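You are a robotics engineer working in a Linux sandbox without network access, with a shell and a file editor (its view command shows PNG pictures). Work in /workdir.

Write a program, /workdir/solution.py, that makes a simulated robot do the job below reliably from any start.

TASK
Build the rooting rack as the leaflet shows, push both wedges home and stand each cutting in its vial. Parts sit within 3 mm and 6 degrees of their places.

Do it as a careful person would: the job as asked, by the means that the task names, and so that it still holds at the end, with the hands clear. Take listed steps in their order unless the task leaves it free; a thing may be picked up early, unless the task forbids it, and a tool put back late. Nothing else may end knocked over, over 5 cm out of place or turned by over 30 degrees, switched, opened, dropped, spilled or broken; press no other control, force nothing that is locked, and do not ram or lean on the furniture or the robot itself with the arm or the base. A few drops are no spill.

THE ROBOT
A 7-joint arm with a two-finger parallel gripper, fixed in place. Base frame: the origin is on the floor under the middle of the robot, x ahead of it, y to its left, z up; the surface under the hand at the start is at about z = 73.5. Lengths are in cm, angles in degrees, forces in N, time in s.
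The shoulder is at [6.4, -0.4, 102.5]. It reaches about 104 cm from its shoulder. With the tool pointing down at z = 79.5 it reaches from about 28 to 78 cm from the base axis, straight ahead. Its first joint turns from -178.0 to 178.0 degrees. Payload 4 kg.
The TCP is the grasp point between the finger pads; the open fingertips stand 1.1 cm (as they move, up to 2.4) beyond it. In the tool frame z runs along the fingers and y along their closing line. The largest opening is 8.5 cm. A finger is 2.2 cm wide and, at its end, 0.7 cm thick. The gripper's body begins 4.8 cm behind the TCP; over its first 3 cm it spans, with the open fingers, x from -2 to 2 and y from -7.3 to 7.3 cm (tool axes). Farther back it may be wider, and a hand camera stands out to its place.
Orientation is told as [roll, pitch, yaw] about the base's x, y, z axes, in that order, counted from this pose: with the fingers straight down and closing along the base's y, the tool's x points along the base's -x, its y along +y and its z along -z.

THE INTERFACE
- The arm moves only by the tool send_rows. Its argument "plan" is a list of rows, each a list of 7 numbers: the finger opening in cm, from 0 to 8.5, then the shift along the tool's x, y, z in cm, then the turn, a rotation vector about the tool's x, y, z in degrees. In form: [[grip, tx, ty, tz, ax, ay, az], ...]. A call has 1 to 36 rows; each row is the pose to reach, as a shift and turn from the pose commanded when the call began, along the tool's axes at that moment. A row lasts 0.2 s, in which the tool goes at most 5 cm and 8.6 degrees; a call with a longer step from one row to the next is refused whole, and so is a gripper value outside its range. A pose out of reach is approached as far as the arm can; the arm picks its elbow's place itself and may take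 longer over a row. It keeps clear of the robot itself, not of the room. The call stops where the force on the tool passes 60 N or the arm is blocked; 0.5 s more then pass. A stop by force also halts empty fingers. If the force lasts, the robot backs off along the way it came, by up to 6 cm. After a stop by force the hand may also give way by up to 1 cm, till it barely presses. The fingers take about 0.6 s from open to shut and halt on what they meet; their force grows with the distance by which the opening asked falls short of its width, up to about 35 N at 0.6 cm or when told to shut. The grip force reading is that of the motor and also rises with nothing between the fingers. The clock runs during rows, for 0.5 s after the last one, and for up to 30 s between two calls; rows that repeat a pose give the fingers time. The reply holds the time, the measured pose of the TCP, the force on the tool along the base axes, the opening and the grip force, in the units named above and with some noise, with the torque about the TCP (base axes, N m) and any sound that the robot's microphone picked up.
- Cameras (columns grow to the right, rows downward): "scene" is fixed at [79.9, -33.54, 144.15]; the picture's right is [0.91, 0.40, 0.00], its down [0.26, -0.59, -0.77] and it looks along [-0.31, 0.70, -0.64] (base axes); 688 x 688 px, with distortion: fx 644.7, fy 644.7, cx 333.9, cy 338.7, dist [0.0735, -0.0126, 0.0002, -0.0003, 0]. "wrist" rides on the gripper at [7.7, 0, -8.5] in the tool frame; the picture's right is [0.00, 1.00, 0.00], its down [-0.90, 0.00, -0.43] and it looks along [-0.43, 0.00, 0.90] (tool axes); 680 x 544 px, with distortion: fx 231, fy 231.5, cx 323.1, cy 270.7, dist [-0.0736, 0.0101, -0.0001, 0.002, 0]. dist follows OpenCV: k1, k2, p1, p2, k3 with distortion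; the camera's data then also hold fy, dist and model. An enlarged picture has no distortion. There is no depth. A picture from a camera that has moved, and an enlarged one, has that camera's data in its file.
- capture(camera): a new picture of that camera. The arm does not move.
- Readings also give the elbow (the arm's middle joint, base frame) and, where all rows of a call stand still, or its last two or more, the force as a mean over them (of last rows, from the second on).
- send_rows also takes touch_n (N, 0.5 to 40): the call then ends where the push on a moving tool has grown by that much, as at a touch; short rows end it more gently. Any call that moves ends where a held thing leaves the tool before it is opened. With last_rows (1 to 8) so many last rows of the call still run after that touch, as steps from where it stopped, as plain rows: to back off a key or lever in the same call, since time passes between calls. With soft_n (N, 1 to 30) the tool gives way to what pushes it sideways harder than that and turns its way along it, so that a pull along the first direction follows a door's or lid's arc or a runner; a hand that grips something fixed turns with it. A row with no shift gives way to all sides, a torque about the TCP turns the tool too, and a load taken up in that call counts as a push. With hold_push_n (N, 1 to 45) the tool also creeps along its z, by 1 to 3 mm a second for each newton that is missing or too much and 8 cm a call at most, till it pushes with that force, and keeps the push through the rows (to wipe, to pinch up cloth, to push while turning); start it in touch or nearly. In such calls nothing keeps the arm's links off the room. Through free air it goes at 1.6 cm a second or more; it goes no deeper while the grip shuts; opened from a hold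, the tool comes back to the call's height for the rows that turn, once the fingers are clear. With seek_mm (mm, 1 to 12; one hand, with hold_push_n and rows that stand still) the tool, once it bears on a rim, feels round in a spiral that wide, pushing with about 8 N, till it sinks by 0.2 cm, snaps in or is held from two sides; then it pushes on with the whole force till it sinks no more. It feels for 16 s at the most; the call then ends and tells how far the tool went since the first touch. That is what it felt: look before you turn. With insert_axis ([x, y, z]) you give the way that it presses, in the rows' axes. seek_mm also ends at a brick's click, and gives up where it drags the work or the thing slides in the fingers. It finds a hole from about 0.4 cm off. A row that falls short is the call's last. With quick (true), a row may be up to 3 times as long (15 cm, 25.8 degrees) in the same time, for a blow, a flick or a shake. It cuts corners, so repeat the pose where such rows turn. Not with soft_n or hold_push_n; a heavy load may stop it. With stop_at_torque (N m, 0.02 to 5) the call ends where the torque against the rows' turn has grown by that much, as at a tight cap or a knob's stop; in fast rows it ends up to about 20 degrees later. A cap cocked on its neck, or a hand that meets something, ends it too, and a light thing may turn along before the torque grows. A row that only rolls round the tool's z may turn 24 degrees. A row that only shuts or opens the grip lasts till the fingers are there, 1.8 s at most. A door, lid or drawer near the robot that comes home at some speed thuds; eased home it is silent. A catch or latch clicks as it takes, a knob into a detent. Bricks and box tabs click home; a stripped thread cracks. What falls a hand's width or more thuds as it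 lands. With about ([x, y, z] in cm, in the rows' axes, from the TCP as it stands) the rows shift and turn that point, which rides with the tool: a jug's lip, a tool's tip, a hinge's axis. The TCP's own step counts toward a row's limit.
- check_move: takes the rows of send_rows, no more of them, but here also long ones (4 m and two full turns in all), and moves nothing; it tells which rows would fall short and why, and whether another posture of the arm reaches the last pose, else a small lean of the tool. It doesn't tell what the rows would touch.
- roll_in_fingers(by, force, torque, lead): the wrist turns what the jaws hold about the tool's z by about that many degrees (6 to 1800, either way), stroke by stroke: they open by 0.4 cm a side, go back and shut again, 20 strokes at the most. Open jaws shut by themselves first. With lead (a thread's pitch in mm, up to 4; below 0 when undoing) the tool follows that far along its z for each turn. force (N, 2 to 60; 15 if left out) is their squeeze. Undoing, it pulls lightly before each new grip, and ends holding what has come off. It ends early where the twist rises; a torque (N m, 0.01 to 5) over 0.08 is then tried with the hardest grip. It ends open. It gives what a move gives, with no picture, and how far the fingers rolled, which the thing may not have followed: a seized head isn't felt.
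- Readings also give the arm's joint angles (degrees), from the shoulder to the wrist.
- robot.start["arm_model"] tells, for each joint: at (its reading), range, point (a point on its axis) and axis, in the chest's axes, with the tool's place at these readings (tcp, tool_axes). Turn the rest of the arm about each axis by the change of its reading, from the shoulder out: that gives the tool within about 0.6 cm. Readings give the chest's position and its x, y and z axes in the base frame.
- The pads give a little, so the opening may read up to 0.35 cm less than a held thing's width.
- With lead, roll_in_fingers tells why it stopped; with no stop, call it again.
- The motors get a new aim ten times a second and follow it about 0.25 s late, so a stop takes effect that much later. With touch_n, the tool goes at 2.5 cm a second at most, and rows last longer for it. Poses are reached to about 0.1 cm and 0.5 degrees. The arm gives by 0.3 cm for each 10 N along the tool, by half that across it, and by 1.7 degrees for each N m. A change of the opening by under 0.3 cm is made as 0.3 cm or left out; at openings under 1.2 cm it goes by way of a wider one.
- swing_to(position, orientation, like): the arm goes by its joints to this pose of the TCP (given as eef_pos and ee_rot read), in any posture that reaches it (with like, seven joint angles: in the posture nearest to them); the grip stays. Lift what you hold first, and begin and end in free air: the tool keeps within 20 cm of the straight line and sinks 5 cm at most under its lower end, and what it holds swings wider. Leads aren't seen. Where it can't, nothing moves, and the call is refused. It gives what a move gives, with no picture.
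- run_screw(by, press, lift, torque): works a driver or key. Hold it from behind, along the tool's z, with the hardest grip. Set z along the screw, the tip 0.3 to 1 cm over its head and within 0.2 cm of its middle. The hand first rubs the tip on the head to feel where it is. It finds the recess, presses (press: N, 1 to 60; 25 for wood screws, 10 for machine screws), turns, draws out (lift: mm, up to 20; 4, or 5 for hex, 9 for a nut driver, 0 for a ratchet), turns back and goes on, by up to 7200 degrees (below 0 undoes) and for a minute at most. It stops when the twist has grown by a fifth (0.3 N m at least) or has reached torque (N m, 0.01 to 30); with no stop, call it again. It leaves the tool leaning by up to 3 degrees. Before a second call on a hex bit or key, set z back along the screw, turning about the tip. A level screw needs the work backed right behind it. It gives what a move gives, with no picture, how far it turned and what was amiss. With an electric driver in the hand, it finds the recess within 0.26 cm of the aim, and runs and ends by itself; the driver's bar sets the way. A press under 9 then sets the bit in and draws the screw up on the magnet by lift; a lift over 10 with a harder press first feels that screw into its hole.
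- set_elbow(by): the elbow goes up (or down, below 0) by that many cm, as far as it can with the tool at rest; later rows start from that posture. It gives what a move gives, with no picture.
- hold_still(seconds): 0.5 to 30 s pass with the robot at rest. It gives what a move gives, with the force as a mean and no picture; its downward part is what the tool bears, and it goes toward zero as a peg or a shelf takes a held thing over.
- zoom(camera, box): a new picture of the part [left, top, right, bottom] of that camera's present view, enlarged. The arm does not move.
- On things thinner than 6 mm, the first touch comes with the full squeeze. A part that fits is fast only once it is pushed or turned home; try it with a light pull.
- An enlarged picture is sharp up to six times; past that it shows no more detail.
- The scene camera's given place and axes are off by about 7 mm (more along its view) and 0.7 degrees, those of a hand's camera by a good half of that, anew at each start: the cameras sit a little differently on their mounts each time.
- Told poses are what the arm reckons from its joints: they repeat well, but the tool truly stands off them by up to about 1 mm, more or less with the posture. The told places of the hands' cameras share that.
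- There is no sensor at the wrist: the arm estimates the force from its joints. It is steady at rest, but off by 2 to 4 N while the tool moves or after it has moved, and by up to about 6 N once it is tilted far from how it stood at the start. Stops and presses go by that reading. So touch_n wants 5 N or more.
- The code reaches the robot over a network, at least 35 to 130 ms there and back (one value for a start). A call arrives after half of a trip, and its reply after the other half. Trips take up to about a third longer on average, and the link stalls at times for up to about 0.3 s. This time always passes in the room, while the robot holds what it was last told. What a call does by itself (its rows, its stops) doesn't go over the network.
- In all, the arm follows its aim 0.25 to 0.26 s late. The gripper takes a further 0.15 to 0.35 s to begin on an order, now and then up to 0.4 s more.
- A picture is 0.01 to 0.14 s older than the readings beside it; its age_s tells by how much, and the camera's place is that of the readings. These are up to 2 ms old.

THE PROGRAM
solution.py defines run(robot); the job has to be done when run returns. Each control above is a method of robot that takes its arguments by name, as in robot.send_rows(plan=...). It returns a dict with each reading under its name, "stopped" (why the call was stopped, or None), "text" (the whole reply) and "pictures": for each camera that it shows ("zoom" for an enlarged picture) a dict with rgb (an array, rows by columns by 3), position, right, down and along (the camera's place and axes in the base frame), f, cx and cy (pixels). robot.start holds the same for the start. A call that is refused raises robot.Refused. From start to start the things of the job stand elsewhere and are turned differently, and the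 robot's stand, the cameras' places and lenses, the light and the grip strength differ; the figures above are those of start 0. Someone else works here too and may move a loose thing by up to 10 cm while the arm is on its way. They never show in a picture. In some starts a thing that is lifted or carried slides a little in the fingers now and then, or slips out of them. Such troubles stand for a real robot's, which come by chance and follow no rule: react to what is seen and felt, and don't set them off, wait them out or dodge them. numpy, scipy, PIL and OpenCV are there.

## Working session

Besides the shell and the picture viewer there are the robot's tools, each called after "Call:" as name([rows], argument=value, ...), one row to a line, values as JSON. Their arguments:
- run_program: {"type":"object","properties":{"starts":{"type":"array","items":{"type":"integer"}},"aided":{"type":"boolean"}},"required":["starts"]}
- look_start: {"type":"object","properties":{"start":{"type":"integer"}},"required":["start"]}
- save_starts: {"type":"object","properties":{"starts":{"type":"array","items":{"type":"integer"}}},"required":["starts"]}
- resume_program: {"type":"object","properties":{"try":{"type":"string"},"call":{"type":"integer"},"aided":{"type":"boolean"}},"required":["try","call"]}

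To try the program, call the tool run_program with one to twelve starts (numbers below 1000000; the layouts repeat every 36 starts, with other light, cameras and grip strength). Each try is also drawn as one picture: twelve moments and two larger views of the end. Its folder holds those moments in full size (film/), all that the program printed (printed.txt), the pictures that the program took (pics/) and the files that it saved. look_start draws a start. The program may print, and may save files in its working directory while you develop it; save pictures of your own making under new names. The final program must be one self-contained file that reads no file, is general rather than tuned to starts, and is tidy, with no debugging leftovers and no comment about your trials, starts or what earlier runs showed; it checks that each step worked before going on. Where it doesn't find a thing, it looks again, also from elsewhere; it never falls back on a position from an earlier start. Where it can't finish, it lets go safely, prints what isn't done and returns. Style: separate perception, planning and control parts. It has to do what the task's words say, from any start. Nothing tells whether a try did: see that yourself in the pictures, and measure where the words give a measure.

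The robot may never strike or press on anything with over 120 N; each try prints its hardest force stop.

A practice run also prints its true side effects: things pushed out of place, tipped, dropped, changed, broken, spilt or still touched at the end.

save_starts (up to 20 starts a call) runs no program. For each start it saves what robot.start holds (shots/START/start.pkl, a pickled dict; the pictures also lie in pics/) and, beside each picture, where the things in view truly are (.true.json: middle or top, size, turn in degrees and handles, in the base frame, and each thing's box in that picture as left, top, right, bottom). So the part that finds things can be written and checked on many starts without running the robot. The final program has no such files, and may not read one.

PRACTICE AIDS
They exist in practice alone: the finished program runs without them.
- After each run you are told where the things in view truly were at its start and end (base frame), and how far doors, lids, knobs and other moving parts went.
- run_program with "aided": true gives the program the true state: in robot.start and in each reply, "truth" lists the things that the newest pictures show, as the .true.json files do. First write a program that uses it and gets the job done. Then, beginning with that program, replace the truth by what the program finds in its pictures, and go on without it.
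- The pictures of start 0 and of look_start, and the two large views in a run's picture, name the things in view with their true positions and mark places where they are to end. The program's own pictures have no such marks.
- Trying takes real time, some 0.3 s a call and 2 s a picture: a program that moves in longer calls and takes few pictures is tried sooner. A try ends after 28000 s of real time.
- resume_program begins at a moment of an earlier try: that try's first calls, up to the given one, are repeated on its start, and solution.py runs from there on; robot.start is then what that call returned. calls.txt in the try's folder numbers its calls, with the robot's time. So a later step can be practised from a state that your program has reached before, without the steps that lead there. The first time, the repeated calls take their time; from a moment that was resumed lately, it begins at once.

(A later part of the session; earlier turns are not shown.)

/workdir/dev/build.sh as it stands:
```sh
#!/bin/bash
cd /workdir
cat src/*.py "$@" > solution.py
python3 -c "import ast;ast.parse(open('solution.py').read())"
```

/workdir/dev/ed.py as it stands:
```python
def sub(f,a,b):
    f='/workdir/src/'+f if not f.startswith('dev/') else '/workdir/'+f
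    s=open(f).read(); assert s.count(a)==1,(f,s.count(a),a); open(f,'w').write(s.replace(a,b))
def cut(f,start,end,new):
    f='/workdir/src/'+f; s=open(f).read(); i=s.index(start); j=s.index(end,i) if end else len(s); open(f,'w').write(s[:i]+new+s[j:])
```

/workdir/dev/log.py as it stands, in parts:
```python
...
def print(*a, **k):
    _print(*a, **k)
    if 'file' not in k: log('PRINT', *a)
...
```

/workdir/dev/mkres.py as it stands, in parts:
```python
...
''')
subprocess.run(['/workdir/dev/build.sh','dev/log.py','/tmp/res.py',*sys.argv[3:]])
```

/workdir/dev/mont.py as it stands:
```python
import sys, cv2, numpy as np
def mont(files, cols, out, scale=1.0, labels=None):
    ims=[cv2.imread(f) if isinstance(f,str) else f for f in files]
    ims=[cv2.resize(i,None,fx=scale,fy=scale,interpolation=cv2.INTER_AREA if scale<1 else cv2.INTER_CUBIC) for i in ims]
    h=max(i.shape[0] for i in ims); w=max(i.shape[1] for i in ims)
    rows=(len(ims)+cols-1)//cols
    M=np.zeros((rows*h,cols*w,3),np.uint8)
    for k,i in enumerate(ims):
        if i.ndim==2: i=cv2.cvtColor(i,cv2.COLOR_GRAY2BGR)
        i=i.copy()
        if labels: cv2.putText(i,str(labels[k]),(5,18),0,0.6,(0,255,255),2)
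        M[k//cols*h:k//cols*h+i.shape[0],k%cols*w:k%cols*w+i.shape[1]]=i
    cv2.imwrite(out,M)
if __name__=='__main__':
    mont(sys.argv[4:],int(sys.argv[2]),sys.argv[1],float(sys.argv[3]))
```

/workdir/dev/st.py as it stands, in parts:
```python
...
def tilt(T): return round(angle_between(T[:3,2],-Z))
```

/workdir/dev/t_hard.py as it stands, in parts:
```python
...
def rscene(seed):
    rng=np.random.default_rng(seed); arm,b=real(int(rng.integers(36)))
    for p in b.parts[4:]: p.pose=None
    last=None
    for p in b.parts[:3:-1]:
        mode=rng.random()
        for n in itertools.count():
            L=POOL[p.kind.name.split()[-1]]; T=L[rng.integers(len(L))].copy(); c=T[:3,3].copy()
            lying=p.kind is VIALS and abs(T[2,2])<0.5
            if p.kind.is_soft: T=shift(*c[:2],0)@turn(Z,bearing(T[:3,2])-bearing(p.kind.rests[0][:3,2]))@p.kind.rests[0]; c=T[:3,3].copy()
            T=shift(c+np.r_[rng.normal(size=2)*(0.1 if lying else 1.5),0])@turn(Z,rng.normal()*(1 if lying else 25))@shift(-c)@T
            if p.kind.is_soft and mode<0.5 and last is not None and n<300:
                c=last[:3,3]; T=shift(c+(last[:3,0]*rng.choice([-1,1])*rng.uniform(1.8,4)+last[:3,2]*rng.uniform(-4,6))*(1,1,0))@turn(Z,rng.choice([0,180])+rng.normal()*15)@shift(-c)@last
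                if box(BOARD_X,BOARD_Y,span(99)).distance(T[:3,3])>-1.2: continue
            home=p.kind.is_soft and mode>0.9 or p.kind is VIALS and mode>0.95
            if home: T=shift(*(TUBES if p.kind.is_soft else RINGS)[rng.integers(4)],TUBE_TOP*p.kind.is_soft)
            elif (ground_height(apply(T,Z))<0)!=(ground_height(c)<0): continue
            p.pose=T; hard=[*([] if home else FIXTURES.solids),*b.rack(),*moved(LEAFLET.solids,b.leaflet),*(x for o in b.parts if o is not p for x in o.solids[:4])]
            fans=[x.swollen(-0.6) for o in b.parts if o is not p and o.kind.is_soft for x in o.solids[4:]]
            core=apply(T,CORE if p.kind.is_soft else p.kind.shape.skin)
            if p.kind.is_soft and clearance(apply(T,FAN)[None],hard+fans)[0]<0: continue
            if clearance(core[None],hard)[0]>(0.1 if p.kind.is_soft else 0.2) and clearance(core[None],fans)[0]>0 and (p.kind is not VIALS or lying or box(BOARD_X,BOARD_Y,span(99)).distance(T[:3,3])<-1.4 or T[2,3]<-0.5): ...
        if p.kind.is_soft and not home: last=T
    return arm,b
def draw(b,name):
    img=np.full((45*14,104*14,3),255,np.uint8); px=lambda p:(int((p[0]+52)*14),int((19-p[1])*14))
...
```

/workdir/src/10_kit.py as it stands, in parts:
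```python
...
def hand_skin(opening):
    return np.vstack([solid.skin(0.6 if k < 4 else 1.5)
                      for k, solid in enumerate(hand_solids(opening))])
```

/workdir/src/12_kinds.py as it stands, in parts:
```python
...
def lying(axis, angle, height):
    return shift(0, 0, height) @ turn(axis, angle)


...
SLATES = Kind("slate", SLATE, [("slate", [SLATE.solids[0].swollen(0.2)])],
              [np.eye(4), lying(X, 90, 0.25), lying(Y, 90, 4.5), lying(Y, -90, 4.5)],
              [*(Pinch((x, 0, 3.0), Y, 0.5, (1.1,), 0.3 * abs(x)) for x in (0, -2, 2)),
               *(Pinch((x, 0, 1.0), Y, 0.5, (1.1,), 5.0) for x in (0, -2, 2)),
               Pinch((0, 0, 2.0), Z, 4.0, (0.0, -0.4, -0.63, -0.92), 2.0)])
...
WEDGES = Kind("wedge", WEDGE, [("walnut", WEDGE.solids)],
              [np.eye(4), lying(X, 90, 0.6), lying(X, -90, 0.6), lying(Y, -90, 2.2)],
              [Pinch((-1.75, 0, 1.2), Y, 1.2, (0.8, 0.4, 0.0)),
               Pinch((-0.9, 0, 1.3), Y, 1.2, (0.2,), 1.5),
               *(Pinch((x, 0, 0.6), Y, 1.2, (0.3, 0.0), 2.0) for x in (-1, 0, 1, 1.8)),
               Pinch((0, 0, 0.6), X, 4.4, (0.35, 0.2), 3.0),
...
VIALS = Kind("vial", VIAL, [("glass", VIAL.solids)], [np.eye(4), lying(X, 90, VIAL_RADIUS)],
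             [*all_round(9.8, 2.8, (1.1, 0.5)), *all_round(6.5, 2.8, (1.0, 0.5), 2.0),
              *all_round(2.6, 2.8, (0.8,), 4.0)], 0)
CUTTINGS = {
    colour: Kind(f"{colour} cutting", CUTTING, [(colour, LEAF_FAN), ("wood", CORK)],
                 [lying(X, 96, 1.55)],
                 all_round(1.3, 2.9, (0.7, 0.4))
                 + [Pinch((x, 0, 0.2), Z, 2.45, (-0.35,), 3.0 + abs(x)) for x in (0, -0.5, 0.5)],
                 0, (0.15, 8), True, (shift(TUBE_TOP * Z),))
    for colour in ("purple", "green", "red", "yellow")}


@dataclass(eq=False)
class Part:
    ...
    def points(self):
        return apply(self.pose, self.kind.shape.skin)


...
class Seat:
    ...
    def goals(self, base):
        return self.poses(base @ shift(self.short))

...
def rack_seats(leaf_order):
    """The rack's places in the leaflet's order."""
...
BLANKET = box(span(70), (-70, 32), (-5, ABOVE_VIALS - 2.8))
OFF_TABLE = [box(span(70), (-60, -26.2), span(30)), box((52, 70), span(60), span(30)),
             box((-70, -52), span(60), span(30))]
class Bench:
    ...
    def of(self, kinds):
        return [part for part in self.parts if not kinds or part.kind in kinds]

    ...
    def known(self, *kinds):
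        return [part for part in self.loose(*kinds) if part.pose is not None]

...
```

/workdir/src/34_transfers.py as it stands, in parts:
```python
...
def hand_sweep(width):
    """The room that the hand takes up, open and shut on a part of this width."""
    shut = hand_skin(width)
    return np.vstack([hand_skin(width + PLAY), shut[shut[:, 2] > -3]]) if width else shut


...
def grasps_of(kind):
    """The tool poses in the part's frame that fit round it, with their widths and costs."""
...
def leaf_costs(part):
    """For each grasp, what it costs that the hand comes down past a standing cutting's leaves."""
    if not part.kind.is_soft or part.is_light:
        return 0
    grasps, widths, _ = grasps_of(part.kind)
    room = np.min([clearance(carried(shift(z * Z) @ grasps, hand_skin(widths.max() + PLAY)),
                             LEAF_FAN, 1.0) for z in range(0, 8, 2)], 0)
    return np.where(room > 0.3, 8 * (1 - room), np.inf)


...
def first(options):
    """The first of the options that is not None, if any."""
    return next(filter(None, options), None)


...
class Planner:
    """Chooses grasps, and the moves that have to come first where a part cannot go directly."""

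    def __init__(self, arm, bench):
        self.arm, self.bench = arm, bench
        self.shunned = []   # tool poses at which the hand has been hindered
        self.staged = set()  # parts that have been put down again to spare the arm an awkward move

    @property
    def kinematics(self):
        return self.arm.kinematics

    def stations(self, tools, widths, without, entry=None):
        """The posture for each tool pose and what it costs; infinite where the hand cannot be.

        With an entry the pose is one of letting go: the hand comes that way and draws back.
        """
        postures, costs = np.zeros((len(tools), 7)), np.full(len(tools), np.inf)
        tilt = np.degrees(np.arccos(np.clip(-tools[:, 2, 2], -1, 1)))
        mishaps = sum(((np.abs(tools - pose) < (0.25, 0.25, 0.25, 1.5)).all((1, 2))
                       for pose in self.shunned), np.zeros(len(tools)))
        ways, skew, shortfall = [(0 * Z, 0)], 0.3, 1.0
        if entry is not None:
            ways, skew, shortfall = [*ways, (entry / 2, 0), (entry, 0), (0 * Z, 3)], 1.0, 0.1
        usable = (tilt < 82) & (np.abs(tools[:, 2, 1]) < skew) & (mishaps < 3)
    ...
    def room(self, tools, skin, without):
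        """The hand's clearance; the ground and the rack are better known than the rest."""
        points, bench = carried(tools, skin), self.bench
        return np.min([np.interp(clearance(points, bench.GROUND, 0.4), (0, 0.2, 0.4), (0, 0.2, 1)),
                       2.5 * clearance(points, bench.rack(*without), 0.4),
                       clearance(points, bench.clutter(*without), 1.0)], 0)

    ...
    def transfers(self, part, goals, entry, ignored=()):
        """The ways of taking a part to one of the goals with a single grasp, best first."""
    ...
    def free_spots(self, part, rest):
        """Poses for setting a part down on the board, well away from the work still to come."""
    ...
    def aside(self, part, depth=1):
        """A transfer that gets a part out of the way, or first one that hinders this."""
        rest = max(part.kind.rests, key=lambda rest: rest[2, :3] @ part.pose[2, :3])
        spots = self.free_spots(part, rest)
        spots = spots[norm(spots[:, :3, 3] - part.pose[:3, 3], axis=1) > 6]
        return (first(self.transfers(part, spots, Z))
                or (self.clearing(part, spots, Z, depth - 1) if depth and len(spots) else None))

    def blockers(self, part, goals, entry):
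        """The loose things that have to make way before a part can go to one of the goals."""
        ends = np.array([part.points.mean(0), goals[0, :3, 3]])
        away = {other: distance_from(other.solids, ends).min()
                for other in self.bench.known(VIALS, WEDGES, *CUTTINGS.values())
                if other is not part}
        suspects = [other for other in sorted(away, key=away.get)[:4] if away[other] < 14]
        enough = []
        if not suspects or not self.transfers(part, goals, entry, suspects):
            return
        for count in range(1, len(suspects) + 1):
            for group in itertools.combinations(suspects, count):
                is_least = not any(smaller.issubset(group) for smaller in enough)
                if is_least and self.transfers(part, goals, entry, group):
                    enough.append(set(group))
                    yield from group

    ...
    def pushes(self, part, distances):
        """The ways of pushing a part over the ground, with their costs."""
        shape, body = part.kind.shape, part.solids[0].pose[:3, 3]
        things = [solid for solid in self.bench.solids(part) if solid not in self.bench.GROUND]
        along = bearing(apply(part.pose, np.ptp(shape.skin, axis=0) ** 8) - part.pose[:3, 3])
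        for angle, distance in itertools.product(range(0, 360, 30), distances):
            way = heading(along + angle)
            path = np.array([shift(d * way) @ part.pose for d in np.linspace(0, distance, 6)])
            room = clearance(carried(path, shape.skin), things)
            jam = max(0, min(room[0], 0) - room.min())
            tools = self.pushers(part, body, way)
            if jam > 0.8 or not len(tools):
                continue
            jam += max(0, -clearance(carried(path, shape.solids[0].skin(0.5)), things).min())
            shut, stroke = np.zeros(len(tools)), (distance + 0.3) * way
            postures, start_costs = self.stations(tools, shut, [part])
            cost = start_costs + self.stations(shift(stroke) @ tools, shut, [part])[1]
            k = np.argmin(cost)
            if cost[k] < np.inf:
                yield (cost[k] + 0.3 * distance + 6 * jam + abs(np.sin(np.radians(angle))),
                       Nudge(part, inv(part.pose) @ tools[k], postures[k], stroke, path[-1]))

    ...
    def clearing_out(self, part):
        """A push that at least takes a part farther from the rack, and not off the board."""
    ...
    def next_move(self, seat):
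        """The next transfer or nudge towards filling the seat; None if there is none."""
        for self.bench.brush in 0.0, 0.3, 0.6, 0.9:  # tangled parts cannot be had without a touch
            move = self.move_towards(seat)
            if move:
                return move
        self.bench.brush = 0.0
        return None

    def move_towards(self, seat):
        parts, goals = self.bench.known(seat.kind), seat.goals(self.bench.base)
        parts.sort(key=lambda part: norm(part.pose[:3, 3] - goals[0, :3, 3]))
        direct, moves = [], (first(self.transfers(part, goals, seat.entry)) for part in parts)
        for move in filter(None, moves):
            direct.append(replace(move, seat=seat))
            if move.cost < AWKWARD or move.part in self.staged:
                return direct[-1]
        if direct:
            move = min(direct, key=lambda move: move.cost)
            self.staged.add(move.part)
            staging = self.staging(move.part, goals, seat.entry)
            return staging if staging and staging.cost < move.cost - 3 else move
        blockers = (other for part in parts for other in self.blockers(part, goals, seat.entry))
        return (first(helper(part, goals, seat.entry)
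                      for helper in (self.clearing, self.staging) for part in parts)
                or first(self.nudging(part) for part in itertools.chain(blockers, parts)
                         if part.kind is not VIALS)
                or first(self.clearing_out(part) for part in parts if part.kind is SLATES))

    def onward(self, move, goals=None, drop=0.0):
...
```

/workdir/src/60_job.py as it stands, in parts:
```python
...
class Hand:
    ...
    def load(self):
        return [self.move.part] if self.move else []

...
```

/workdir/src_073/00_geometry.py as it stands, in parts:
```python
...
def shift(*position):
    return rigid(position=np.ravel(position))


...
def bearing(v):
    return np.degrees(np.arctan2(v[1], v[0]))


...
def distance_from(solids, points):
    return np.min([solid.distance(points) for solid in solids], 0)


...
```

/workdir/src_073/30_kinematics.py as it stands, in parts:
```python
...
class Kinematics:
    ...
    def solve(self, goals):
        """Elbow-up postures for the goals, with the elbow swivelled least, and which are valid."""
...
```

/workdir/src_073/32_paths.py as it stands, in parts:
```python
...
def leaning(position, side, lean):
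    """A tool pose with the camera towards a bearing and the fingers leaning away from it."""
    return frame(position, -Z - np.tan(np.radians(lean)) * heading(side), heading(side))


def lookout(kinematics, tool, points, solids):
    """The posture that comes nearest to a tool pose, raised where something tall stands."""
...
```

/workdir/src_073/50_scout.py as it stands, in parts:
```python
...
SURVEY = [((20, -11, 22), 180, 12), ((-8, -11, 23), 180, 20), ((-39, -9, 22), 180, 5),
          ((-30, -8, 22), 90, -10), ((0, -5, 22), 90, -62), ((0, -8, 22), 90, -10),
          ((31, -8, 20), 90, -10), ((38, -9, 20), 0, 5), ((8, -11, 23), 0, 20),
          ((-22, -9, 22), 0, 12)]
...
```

View /workdir/view/a.png

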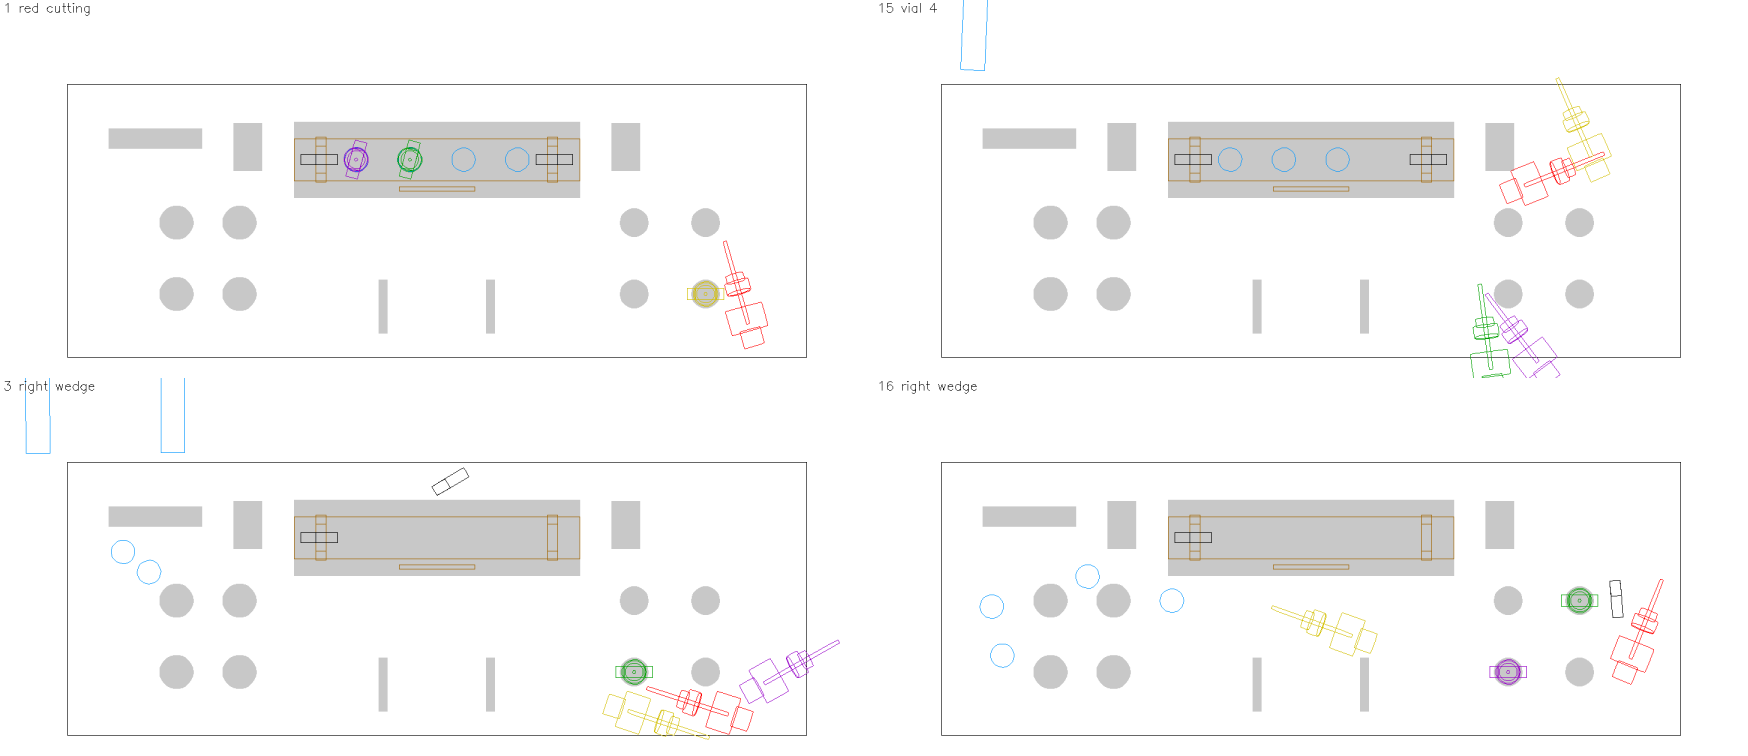

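```bash
cd /workdir; cat > dev/t_x.py <<'E'
from t_hard import *
def failed(s):
    arm,b=rscene(s); _,parts,name=pickle.load(open(f'exp/fail{s}.pkl','rb'))
    for p,(pose,f) in zip(b.parts,parts): p.pose,p.fitted=pose,f
    arm.__class__=t_plan2.A2; arm.out=[]; arm.q=lookout(arm.kinematics,leaning(*SURVEY[-1]),hand_skin(8.5),[BLANKET])
    return Planner(arm,b),b,[x for x in rack_seats(list(CUTTINGS)) if x.name==name][0]
if __name__=='__main__':
  for s in map(int,sys.argv[1:]):
    P,b,seat=failed(s); print(s,seat.name,'shoulder',P.kinematics.shoulder,'leaflet',b.leaflet[:3,3])
    for p in b.known(seat.kind):
        G,W,C=grasps_of(p.kind); print(p.pose[:3,3],p.pose[:3,0],p.pose[:3,2],'dist',norm((p.pose[:3,3]-P.kinematics.shoulder)[:2]))
        q,c=P.stations(p.pose@G,W,[p])
        for w in set(W):
            T=(p.pose@G)[W==w]; ok=(-T[:,2,2]>0.15)&(np.abs(T[:,2,1])<0.3)
            if not ok.any(): continue
            r=P.room(T[ok],hand_sweep(w),[p]); print(' w',w,'room',np.sort(r)[-4:],'n room',(r>0.2).sum(),'tilts',sorted({tilt(t) for t in T[ok][r>0.2]}),'ik',P.kinematics.solve(T[ok][r>0.2])[1].sum() if (r>0.2).any() else 0,'feasible',np.isfinite(c[W==w]).sum())
        if p.kind is not VIALS: print(' pushes',[(round(float(c),1),n.stroke[:2].round(1).tolist()) for c,n in P.pushes(p,(2.0,3.5,5.0))])
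E
dev/py dev/t_x.py 3 15
```

```text
3 right wedge shoulder [ -6.71 -64.07  28.07] leaflet [-3.  14.  -0.3]
[1.63 6.66 0.  ] [0.86 0.51 0.  ] [0. 0. 1.] dist 71.22473083793737
 w 1.2 room [0.05 0.05 0.3  0.3 ] n room 2 tilts [20] ik 0 feasible 0
 w 4.4 room [-0.39 -0.39 -0.37 -0.37] n room 0 tilts [] ik 0 feasible 0
 pushes [(1.3, [-2.3, -0.0]), (1.9, [-3.8, -0.0]), (2.4, [-5.3, -0.1]), (12.3, [0.0, -2.3]), (1.6, [2.3, 0.0]), (2.0, [3.8, 0.0]), (2.4, [5.3, 0.1])]
15 vial 4 shoulder [ 19.04 -52.1   28.08] leaflet [-3.  14.  -0.3]
[-40.25  10.68   0.5 ] [-1.    0.04  0.  ] [0.04 1.   0.  ] dist 86.35073434637142
 w 2.8 room [1. 1. 1. 1.] n room 68 tilts [0, 10, 15, 20, 30, 40, 50] ik 0 feasible 0
```

```bash
cd /workdir; python3 - <<'E'
import sys
sys.path.insert(0,'/workdir/dev')
from ed import *
sub('12_kinds.py','''    @property
    def is_light(self):
        """Whether a finger that brushes it only shoves it aside."""
        return self.kind is WEDGES or self.kind.is_soft and abs(self.pose[2, 2]) < 0.8
''','''    @property
    def is_in_tube(self):
        return self.kind.is_soft and self.pose[2, 2] > 0.8

    @property
    def is_light(self):
        """Whether a finger that brushes it only shoves it aside."""
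        return self.kind is WEDGES or self.kind.is_soft and not self.is_in_tube
''')
sub('34_transfers.py','''    if not part.kind.is_soft or part.is_light:
''','''    if not part.is_in_tube:
''')
sub('34_transfers.py','''        spots = self.free_spots(part, rest)
        spots = spots[norm''','''        spots = self.free_spots(part, FAN_ON_EDGE if part.is_in_tube else rest)
        spots = spots[norm''')
sub('12_kinds.py','''    for colour in ("purple", "green", "red", "yellow")}
''','''    for colour in ("purple", "green", "red", "yellow")}
FAN_ON_EDGE = lying(Y, 80, 1.55)    # how a cutting that was taken out of a tube can be laid down
''')
sub('34_transfers.py','''        self.bench.brush = 0.0
        return None
''','''        self.bench.brush = 0.0
        return first(self.clearing_out(part) for part in self.bench.known(seat.kind)
                     if part.is_light or part.kind is SLATES)
''')
sub('34_transfers.py','''                         if part.kind is not VIALS)
                or first(self.clearing_out(part) for part in parts if part.kind is SLATES))
''','''                         if part.kind is not VIALS and not part.is_in_tube))
''')
sub('34_transfers.py','''            if jam > 0.8 or not len(tools):
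''','''            brink = distance_from(OFF_TABLE, np.array([body, body + distance * way]))
            if jam > 0.8 or not len(tools) or brink[1] < min(4.0, brink[0] - 0.3):
''')
sub('dev/t_hard.py',"        if p.kind.is_soft and not home: last=T\n","        if p.kind.is_soft and not home: last=T\n        if lying and norm((T[:3,3]-arm.kinematics.shoulder)[:2])>78: p.pose=shift(-8,-22,0)\n")
E
dev/build.sh; export OMP_NUM_THREADS=1; (timeout 560 dev/py dev/t_hard.py 1 15 23 24 25 26 27 28 29 30 31 & timeout 560 dev/py dev/t_hard.py 3 16 9 10 11 32 33 34 35; wait)
```

```text
1 [pur 2.9 18,-19] UP40 [yel 2.9 -38,-5] [red 2.45 12,-13] !gre9 37
15 [via 2.8 40,-6] [wed 4.4 -16,-14] BRUSH0.3 [pur 2.9 -16,-15] [gre 2.9 -16,-15] 65
23 [gre 2.45 18,-19] [pur 2.9 -5,-10] [red 2.9 11,-12] [yel 2.9 -37,-6] 59
3 **FAIL** vial 3
16 **FAIL** right wedge
9 [via 2.8 -40,-14] T66 [via 2.8 -20,-14] UP30 [gre 2.45 36,3] [yel 2.45 15,-16] 98
24 [via 2.8 14,-14] [wed 4.4 38,-4] T68 [via 2.8 -9,-11] (r4 0s) <nudge pur [-0.3  3.8]> [pur 2.9 -11,-12] [red 2.9 -37,-6] (r4 1s) [yel 2.9 18,-19] 150
10 [via 2.8 30,0] [wed 4.4 -14,-14] [pur 2.45 32,5] [gre 2.9 36,3] [yel 2.45 36,-1] 59
25 <nudge wed [-2.3  0.2]> [pur 2.45 -14,-15] <nudge gre [3.8 0.2]> [gre 2.45 -14,-15] [red 2.9 -16,-15] [yel 2.9 36,-1] 64
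26 BRUSH0.3 [pur 2.45 -14,-15] [red 2.9 -11,-12] 36
11 T59 [via 2.8 -7,-9] [pur 2.45 13,-14] [red 2.45 36,3] !gre9 [yel 2.45 18,-19] 98
27 [via 2.8 14,-14] [pur 2.9 -11,-12] [gre 2.45 -11,-12] [yel 2.9 -12,-13] 45
28 [pur 2.9 11,-12] 24
32 [pur 2.45 36,-1] BRUSH0.3 [gre 2.45 34,1] UP30 [yel 2.45 34,1] 47
33 [pur 2.45 34,1] [yel 2.45 31,-0] 26
```

```bash
cd /workdir; dev/py dev/t_x.py 3 16; cat > dev/t_y.py <<'E'
from t_x import *
P,b,seat=failed(16); w=b.known(WEDGES)[0]; goals=seat.goals(b.base)
print([o.kind.name for o in P.blockers(w,goals,seat.entry)])
g=b.of([CUTTINGS['green']])[0]
G,W,C=grasps_of(g.kind); lc=leaf_costs(g); q,c=P.stations(g.pose@G,W,[g]); ok=np.isfinite(lc+c)
print([(tilt(T),round(bearing(T[:3,1])),round(float(x),1)) for T,x in zip((g.pose@G)[ok],(lc+c+C)[ok])])
sp=P.free_spots(g,FAN_ON_EDGE); print(len(sp)); print(P.transfers(g,sp,Z)[:1])
print(P.kinematics.shoulder)
E
dev/py dev/t_y.py; python3 dev/mont.py view/a.png 2 0.6 view/f{3,16}.png
```

```text
3 vial 3 shoulder [ -6.71 -64.07  28.07] leaflet [-3.  14.  -0.3]
[ -8. -22.   0.] [1. 0. 0.] [0. 0. 1.] dist 42.090704518198365
 w 2.8 room [-0.4 -0.4 -0.4 -0.4] n room 0 tilts [] ik 0 feasible 0
[ -8. -22.   0.] [1. 0. 0.] [0. 0. 1.] dist 42.090704518198365
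 w 2.8 room [-0.4 -0.4 -0.4 -0.4] n room 0 tilts [] ik 0 feasible 0
16 right wedge shoulder [-10.23 -63.69  28.06] leaflet [-3.  14.  -0.3]
[36.39 -7.33  0.  ] [ 0.08 -1.    0.  ] [0. 0. 1.] dist 73.14459200292708
 w 1.2 room [0.64 0.64 0.75 0.75] n room 12 tilts [30, 40, 50, 60] ik 0 feasible 0
 w 4.4 room [-0.27 -0.27 -0.04 -0.01] n room 0 tilts [] ik 0 feasible 0
 pushes []
[]
[(50, -105, 5.7), (40, 75, 4.7), (40, -105, 4.7), (30, 75, 4.3), (30, -105, 4.3), (50, 90, 4.1), (50, -90, 4.1), (40, 90, 3.2), (40, -90, 3.2), (30, 90, 3.2), (30, -90, 3.2), (50, 105, 5.7), (50, -75, 5.7), (40, 105, 4.7), (40, -75, 4.7), (30, 105, 4.3), (30, -75, 4.3)]
24
[Transfer(part=Part(kind=Kind(name='green cutting', shape=Shape(edges=array([[[ 1.35,  0.  ,  1.4 ],
        [ 1.35,  0.1 ,  1.4 ],
        [ 1.33,  0.2 ,  1.4 ],
        ...,
        [ 1.29,  0.4 ,  1.4 ],
        [ 1.26,  0.49,  1.4 ],
        [ 1.22,  0.59,  1.4 ]],

       [[ 1.17,  0.67,  1.4 ],
        [ 1.12,  0.76,  1.4 ],
        [ 1.06,  0.84,  1.4 ],
        ...,
        [ 0.92,  0.99,  1.4 ],
        [ 0.84,  1.06,  1.4 ],
        [ 0.76,  1.12,  1.4 ]],

       [[ 0.68,  1.17,  1.4 ],
        [ 0.59,  1.22,  1.4 ],
        [ 0.49,  1.26,  1.4 ],
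        ...,
        [ 0.3 ,  1.32,  1.4 ],
        [ 0.2 ,  1.33,  1.4 ],
        [ 0.1 ,  1.35,  1.4 ]],

       ...,

       [[-0.  , -0.93, -1.  ],
        [ 0.07, -0.93, -1.  ],
        [ 0.14, -0.92, -1.  ],
        ...,
        [ 0.27, -0.89, -1.  ],
        [ 0.34, -0.87, -1.  ],
        [ 0.4 , -0.84, -1.  ]],

       [[ 0.47, -0.81, -1.  ],
        [ 0.52, -0.77, -1.  ],
        [ 0.58, -0.73, -1.  ],
        ...,
        [ 0.68, -0.63, -1.  ],
        [ 0.73, -0.58, -1.  ],
        [ 0.77, -0.52, -1.  ]],

       [[ 0.81, -0.47, -1.  ],
        [ 0.84, -0.4 , -1.  ],
        [ 0.87, -0.34, -1.  ],
        ...,
        [ 0.91, -0.21, -1.  ],
        [ 0.92, -0.14, -1.  ],
        [ 0.93, -0.07, -1.  ]]], shape=(48, 7, 3)), solids=[<solution.Solid object at 0x7f32b3fdd1f0>, <solution.Solid object at 0x7f32b3fdd670>, <solution.Solid object at 0x7f32b3fddaf0>, <solution.Solid object at 0x7f32b3fdd5b0>, <solution.Solid object at 0x7f32b3fddbb0>, <solution.Solid object at 0x7f32b3fdda30>], rods=[(1.45, 0, 1.3), (1.05, -0.88, 0), (0.2, -4.8, -1), (0.2, 1.4, 3.0)], opaque=[<solution.Solid object at 0x7f32b3fdd1f0>, <solution.Solid object at 0x7f32b3fdd670>, <solution.Solid object at 0x7f32b3fddaf0>, <solution.Solid object at 0x7f32b3fdd5b0>]), colours=[('green', [<solution.Solid object at 0x7f32b3fddbb0>, <solution.Solid object at 0x7f32b3fdda30>]), ('wood', [<solution.Solid object at 0x7f32b3fdd1f0>, <solution.Solid object at 0x7f32b3fdd670>, <solution.Solid object at 0x7f32b3fddaf0>])], rests=[array([[ 1.  ,  0.  ,  0.  ,  0.  ],
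       [ 0.  , -0.1 , -0.99,  0.  ],
       [ 0.  ,  0.99, -0.1 ,  1.55],
       [ 0.  ,  0.  ,  0.  ,  1.  ]])], pinches=[Pinch(centre=(0, 0, 1.3), across=array([1., 0., 0.]), width=2.9, depths=(0.7, 0.4), cost=0.0), Pinch(centre=(0, 0, 1.3), across=array([0.97, 0.26, 0.  ]), width=2.9, depths=(0.7, 0.4), cost=0.0), Pinch(centre=(0, 0, 1.3), across=array([0.87, 0.5 , 0.  ]), width=2.9, depths=(0.7, 0.4), cost=0.0), Pinch(centre=(0, 0, 1.3), across=array([0.71, 0.71, 0.  ]), width=2.9, depths=(0.7, 0.4), cost=0.0), Pinch(centre=(0, 0, 1.3), across=array([0.5 , 0.87, 0.  ]), width=2.9, depths=(0.7, 0.4), cost=0.0), Pinch(centre=(0, 0, 1.3), across=array([0.26, 0.97, 0.  ]), width=2.9, depths=(0.7, 0.4), cost=0.0), Pinch(centre=(0, 0, 1.3), across=array([0., 1., 0.]), width=2.9, depths=(0.7, 0.4), cost=0.0), Pinch(centre=(0, 0, 1.3), across=array([-0.26,  0.97,  0.  ]), width=2.9, depths=(0.7, 0.4), cost=0.0), Pinch(centre=(0, 0, 1.3), across=array([-0.5 ,  0.87,  0.  ]), width=2.9, depths=(0.7, 0.4), cost=0.0), Pinch(centre=(0, 0, 1.3), across=array([-0.71,  0.71,  0.  ]), width=2.9, depths=(0.7, 0.4), cost=0.0), Pinch(centre=(0, 0, 1.3), across=array([-0.87,  0.5 ,  0.  ]), width=2.9, depths=(0.7, 0.4), cost=0.0), Pinch(centre=(0, 0, 1.3), across=array([-0.97,  0.26,  0.  ]), width=2.9, depths=(0.7, 0.4), cost=0.0), Pinch(centre=(0, 0, 0.2), across=array([0., 0., 1.]), width=2.45, depths=(-0.35,), cost=3.0), Pinch(centre=(-0.5, 0, 0.2), across=array([0., 0., 1.]), width=2.45, depths=(-0.35,), cost=3.5), Pinch(centre=(0.5, 0, 0.2), across=array([0., 0., 1.]), width=2.45, depths=(-0.35,), cost=3.5)], turns=0, slack=(0.15, 8), is_soft=True, oddities=(array([[1. , 0. , 0. , 0. ],
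       [0. , 1. , 0. , 0. ],
       [0. , 0. , 1. , 5.4],
       [0. , 0. , 0. , 1. ]]),)), pose=array([[ 1. ,  0. ,  0. , 32. ],
       [ 0. ,  1. ,  0. , -7.5],
       [ 0. ,  0. ,  1. ,  5.4],
       [ 0. ,  0. ,  0. ,  1. ]]), fitted=False, hints=(), evidence=0.0), grasp=array([[ 0.77, -0.  ,  0.64, -1.26],
       [-0.  , -1.  , -0.  ,  0.  ],
       [ 0.64,  0.  , -0.77,  2.8 ],
       [ 0.  ,  0.  ,  0.  ,  1.  ]]), width=np.float64(2.9), goal=array([[  0.17,   0.  ,   0.98, -10.49],
       [  0.  ,   1.  ,   0.  , -12.  ],
       [ -0.98,   0.  ,   0.17,   1.55],
       [  0.  ,   0.  ,   0.  ,   1.  ]]), pick=array([ -66.06,   57.1 ,    0.  ,   70.07,   51.87,   49.69, -102.8 ]), place=array([-68.72,  57.91,   0.  ,  80.31, -39.92,  66.5 , -41.7 ]), cost=np.float64(4.282587650853787), seat=None, is_retreat=False)]
[-10.23 -63.69  28.06]
```

View /workdir/view/a.png

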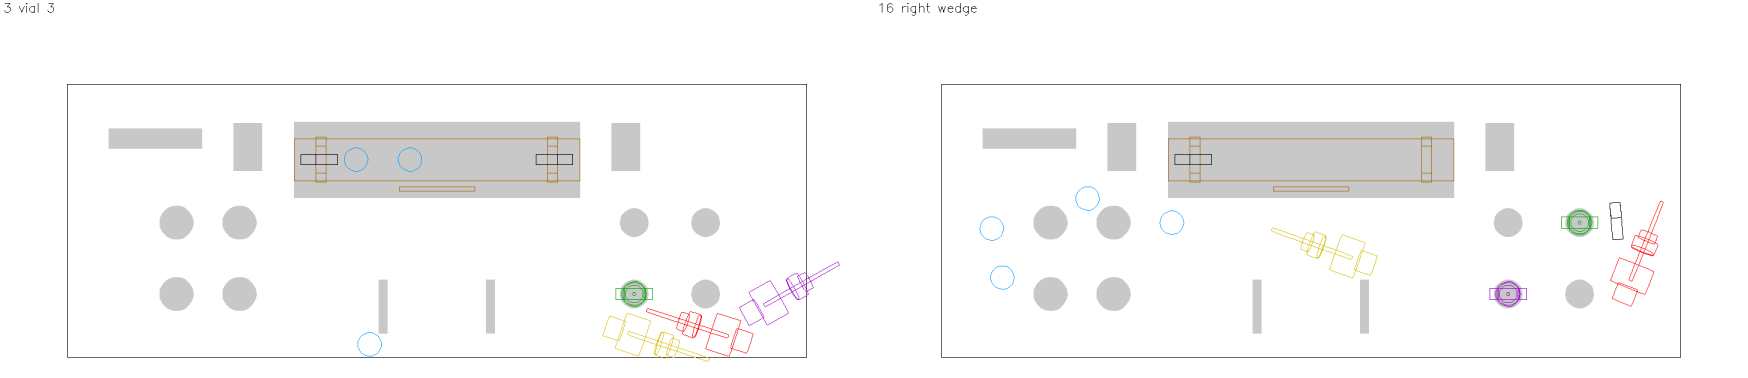

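```bash
cd /workdir; python3 - <<'E'
import sys
sys.path.insert(0,'/workdir/dev')
from ed import *
cut('34_transfers.py','    def blockers(self','        enough = []','''    def neighbours(self, part, places, reach):
        """The other small, loose things within reach of some places, the nearest first."""
        away = {other: distance_from(other.solids, np.array(places)).min()
                for other in self.bench.known(VIALS, WEDGES, *CUTTINGS.values())
                if other is not part}
        return [other for other in sorted(away, key=away.get)[:4] if away[other] < reach]

    def blockers(self, part, goals, entry):
        """The loose things that have to make way before a part can go to one of the goals."""
        suspects = self.neighbours(part, [part.points.mean(0), goals[0, :3, 3]], 14)
''')
sub('34_transfers.py','''        self.bench.brush = 0.0
        return first(self.clearing_out(part) for part in self.bench.known(seat.kind)
                     if part.is_light or part.kind is SLATES)
''','''        self.bench.brush, parts = 0.0, self.bench.known(seat.kind)
        return (first(self.aside(other) for part in parts
                      for other in self.neighbours(part, [part.points.mean(0)], 8))
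                or first(self.clearing_out(part) for part in parts
                         if part.is_light or part.kind is SLATES))
''')
sub('dev/t_hard.py',"        if lying and norm((T[:3,3]-arm.kinematics.shoulder)[:2])>78: p.pose=shift(-8,-22,0)\n","")
sub('dev/t_hard.py',"            if p.kind.is_soft: T=shift(*c[:2],0)","            if lying and (norm((c-arm.kinematics.shoulder)[:2])>76 or any(o.kind is VIALS and o is not p and o.pose is not None and o.pose[2,2]<0.5 for o in b.parts)): continue\n            if p.kind.is_soft: T=shift(*c[:2],0)")
E
dev/build.sh; export OMP_NUM_THREADS=1; (dev/py dev/t_hard.py 16 3 > exp/h0.txt; dev/py dev/t_hard.py 100:160 >> exp/h0.txt) & (dev/py dev/t_hard.py 160:220 > exp/h1.txt) & sleep 570; cat exp/h0.txt exp/h1.txt
```

```text
16 [red 2.9 15,-12] UP40 [gre 2.9 -10,-12] T29 [wed 4.4 -16,-19] !wed11 UP30 97
3 [via 2.8 -38,-10] <nudge wed [ 5.1 -1.6]> <nudge wed [10.3  0.1]> <nudge wed [5.3 0.1]> T25 [wed 1.2 -13,-14] UP30 [red 2.45 -5,-10] [yel 2.9 16,-13] 110
100 UP30 [red 2.45 32,5] 32
101 [pur 2.45 -5,-10] [gre 2.45 -11,-12] UP30 [yel 2.45 11,-12] 52
102 [pur 2.45 -14,-15] UP30 [yel 2.45 -13,-16] 32
103 **FAIL** green cutting
104 <nudge pur [-2.7  2.7]> [pur 2.9 -11,-12] [yel 2.45 12,-13] 55
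160 [pur 2.45 15,-12] [gre 2.45 11,-12] [yel 2.45 -33,-12] 45
161 UP30 [red 2.45 13,-16] !gre8 18
162 BRUSH0.9 T26 [pur 2.9 -5,-10] [gre 2.9 -5,-10] 54
163 T26 [wed 1.2 -13,-14] [pur 2.45 36,-1] [red 2.9 -12,-13] !gre8 59
164 <nudge wed [-5.2 -1. ]> [wed 1.2 -1,-14] BRUSH0.9 [pur 2.9 -5,-10] [gre 2.45 -5,-10] UP30 (r4 0s) 76
165 [yel 2.45 31,-0] UP30 [gre 2.9 -14,-15] [red 2.9 -40,-11] [yel 2.9 -14,-15] 54
166 (out2) !yel8 15
167 [via 2.8 30,0] [wed 4.4 41,4] [red 2.45 33,-0] UP30 44
168 T26 [wed 4.4 14,-14] T90 [via 2.8 -7,-9] (r4 0s) <nudge gre [ 1.  -2.1]> [gre 2.9 -14,-15] [red 2.9 -33,-12] 172
```

```bash
cd /workdir; dev/build.sh dev/log.py; cat exp/h0.txt exp/h1.txt | tail -n +3 | grep -E "\*\*|BRUSH"
```

```text
103 **FAIL** green cutting
162 BRUSH0.9 T26 [pur 2.9 -5,-10] [gre 2.9 -5,-10] 54
164 <nudge wed [-5.2 -1. ]> [wed 1.2 -1,-14] BRUSH0.9 [pur 2.9 -5,-10] [gre 2.45 -5,-10] UP30 (r4 0s) 76
```

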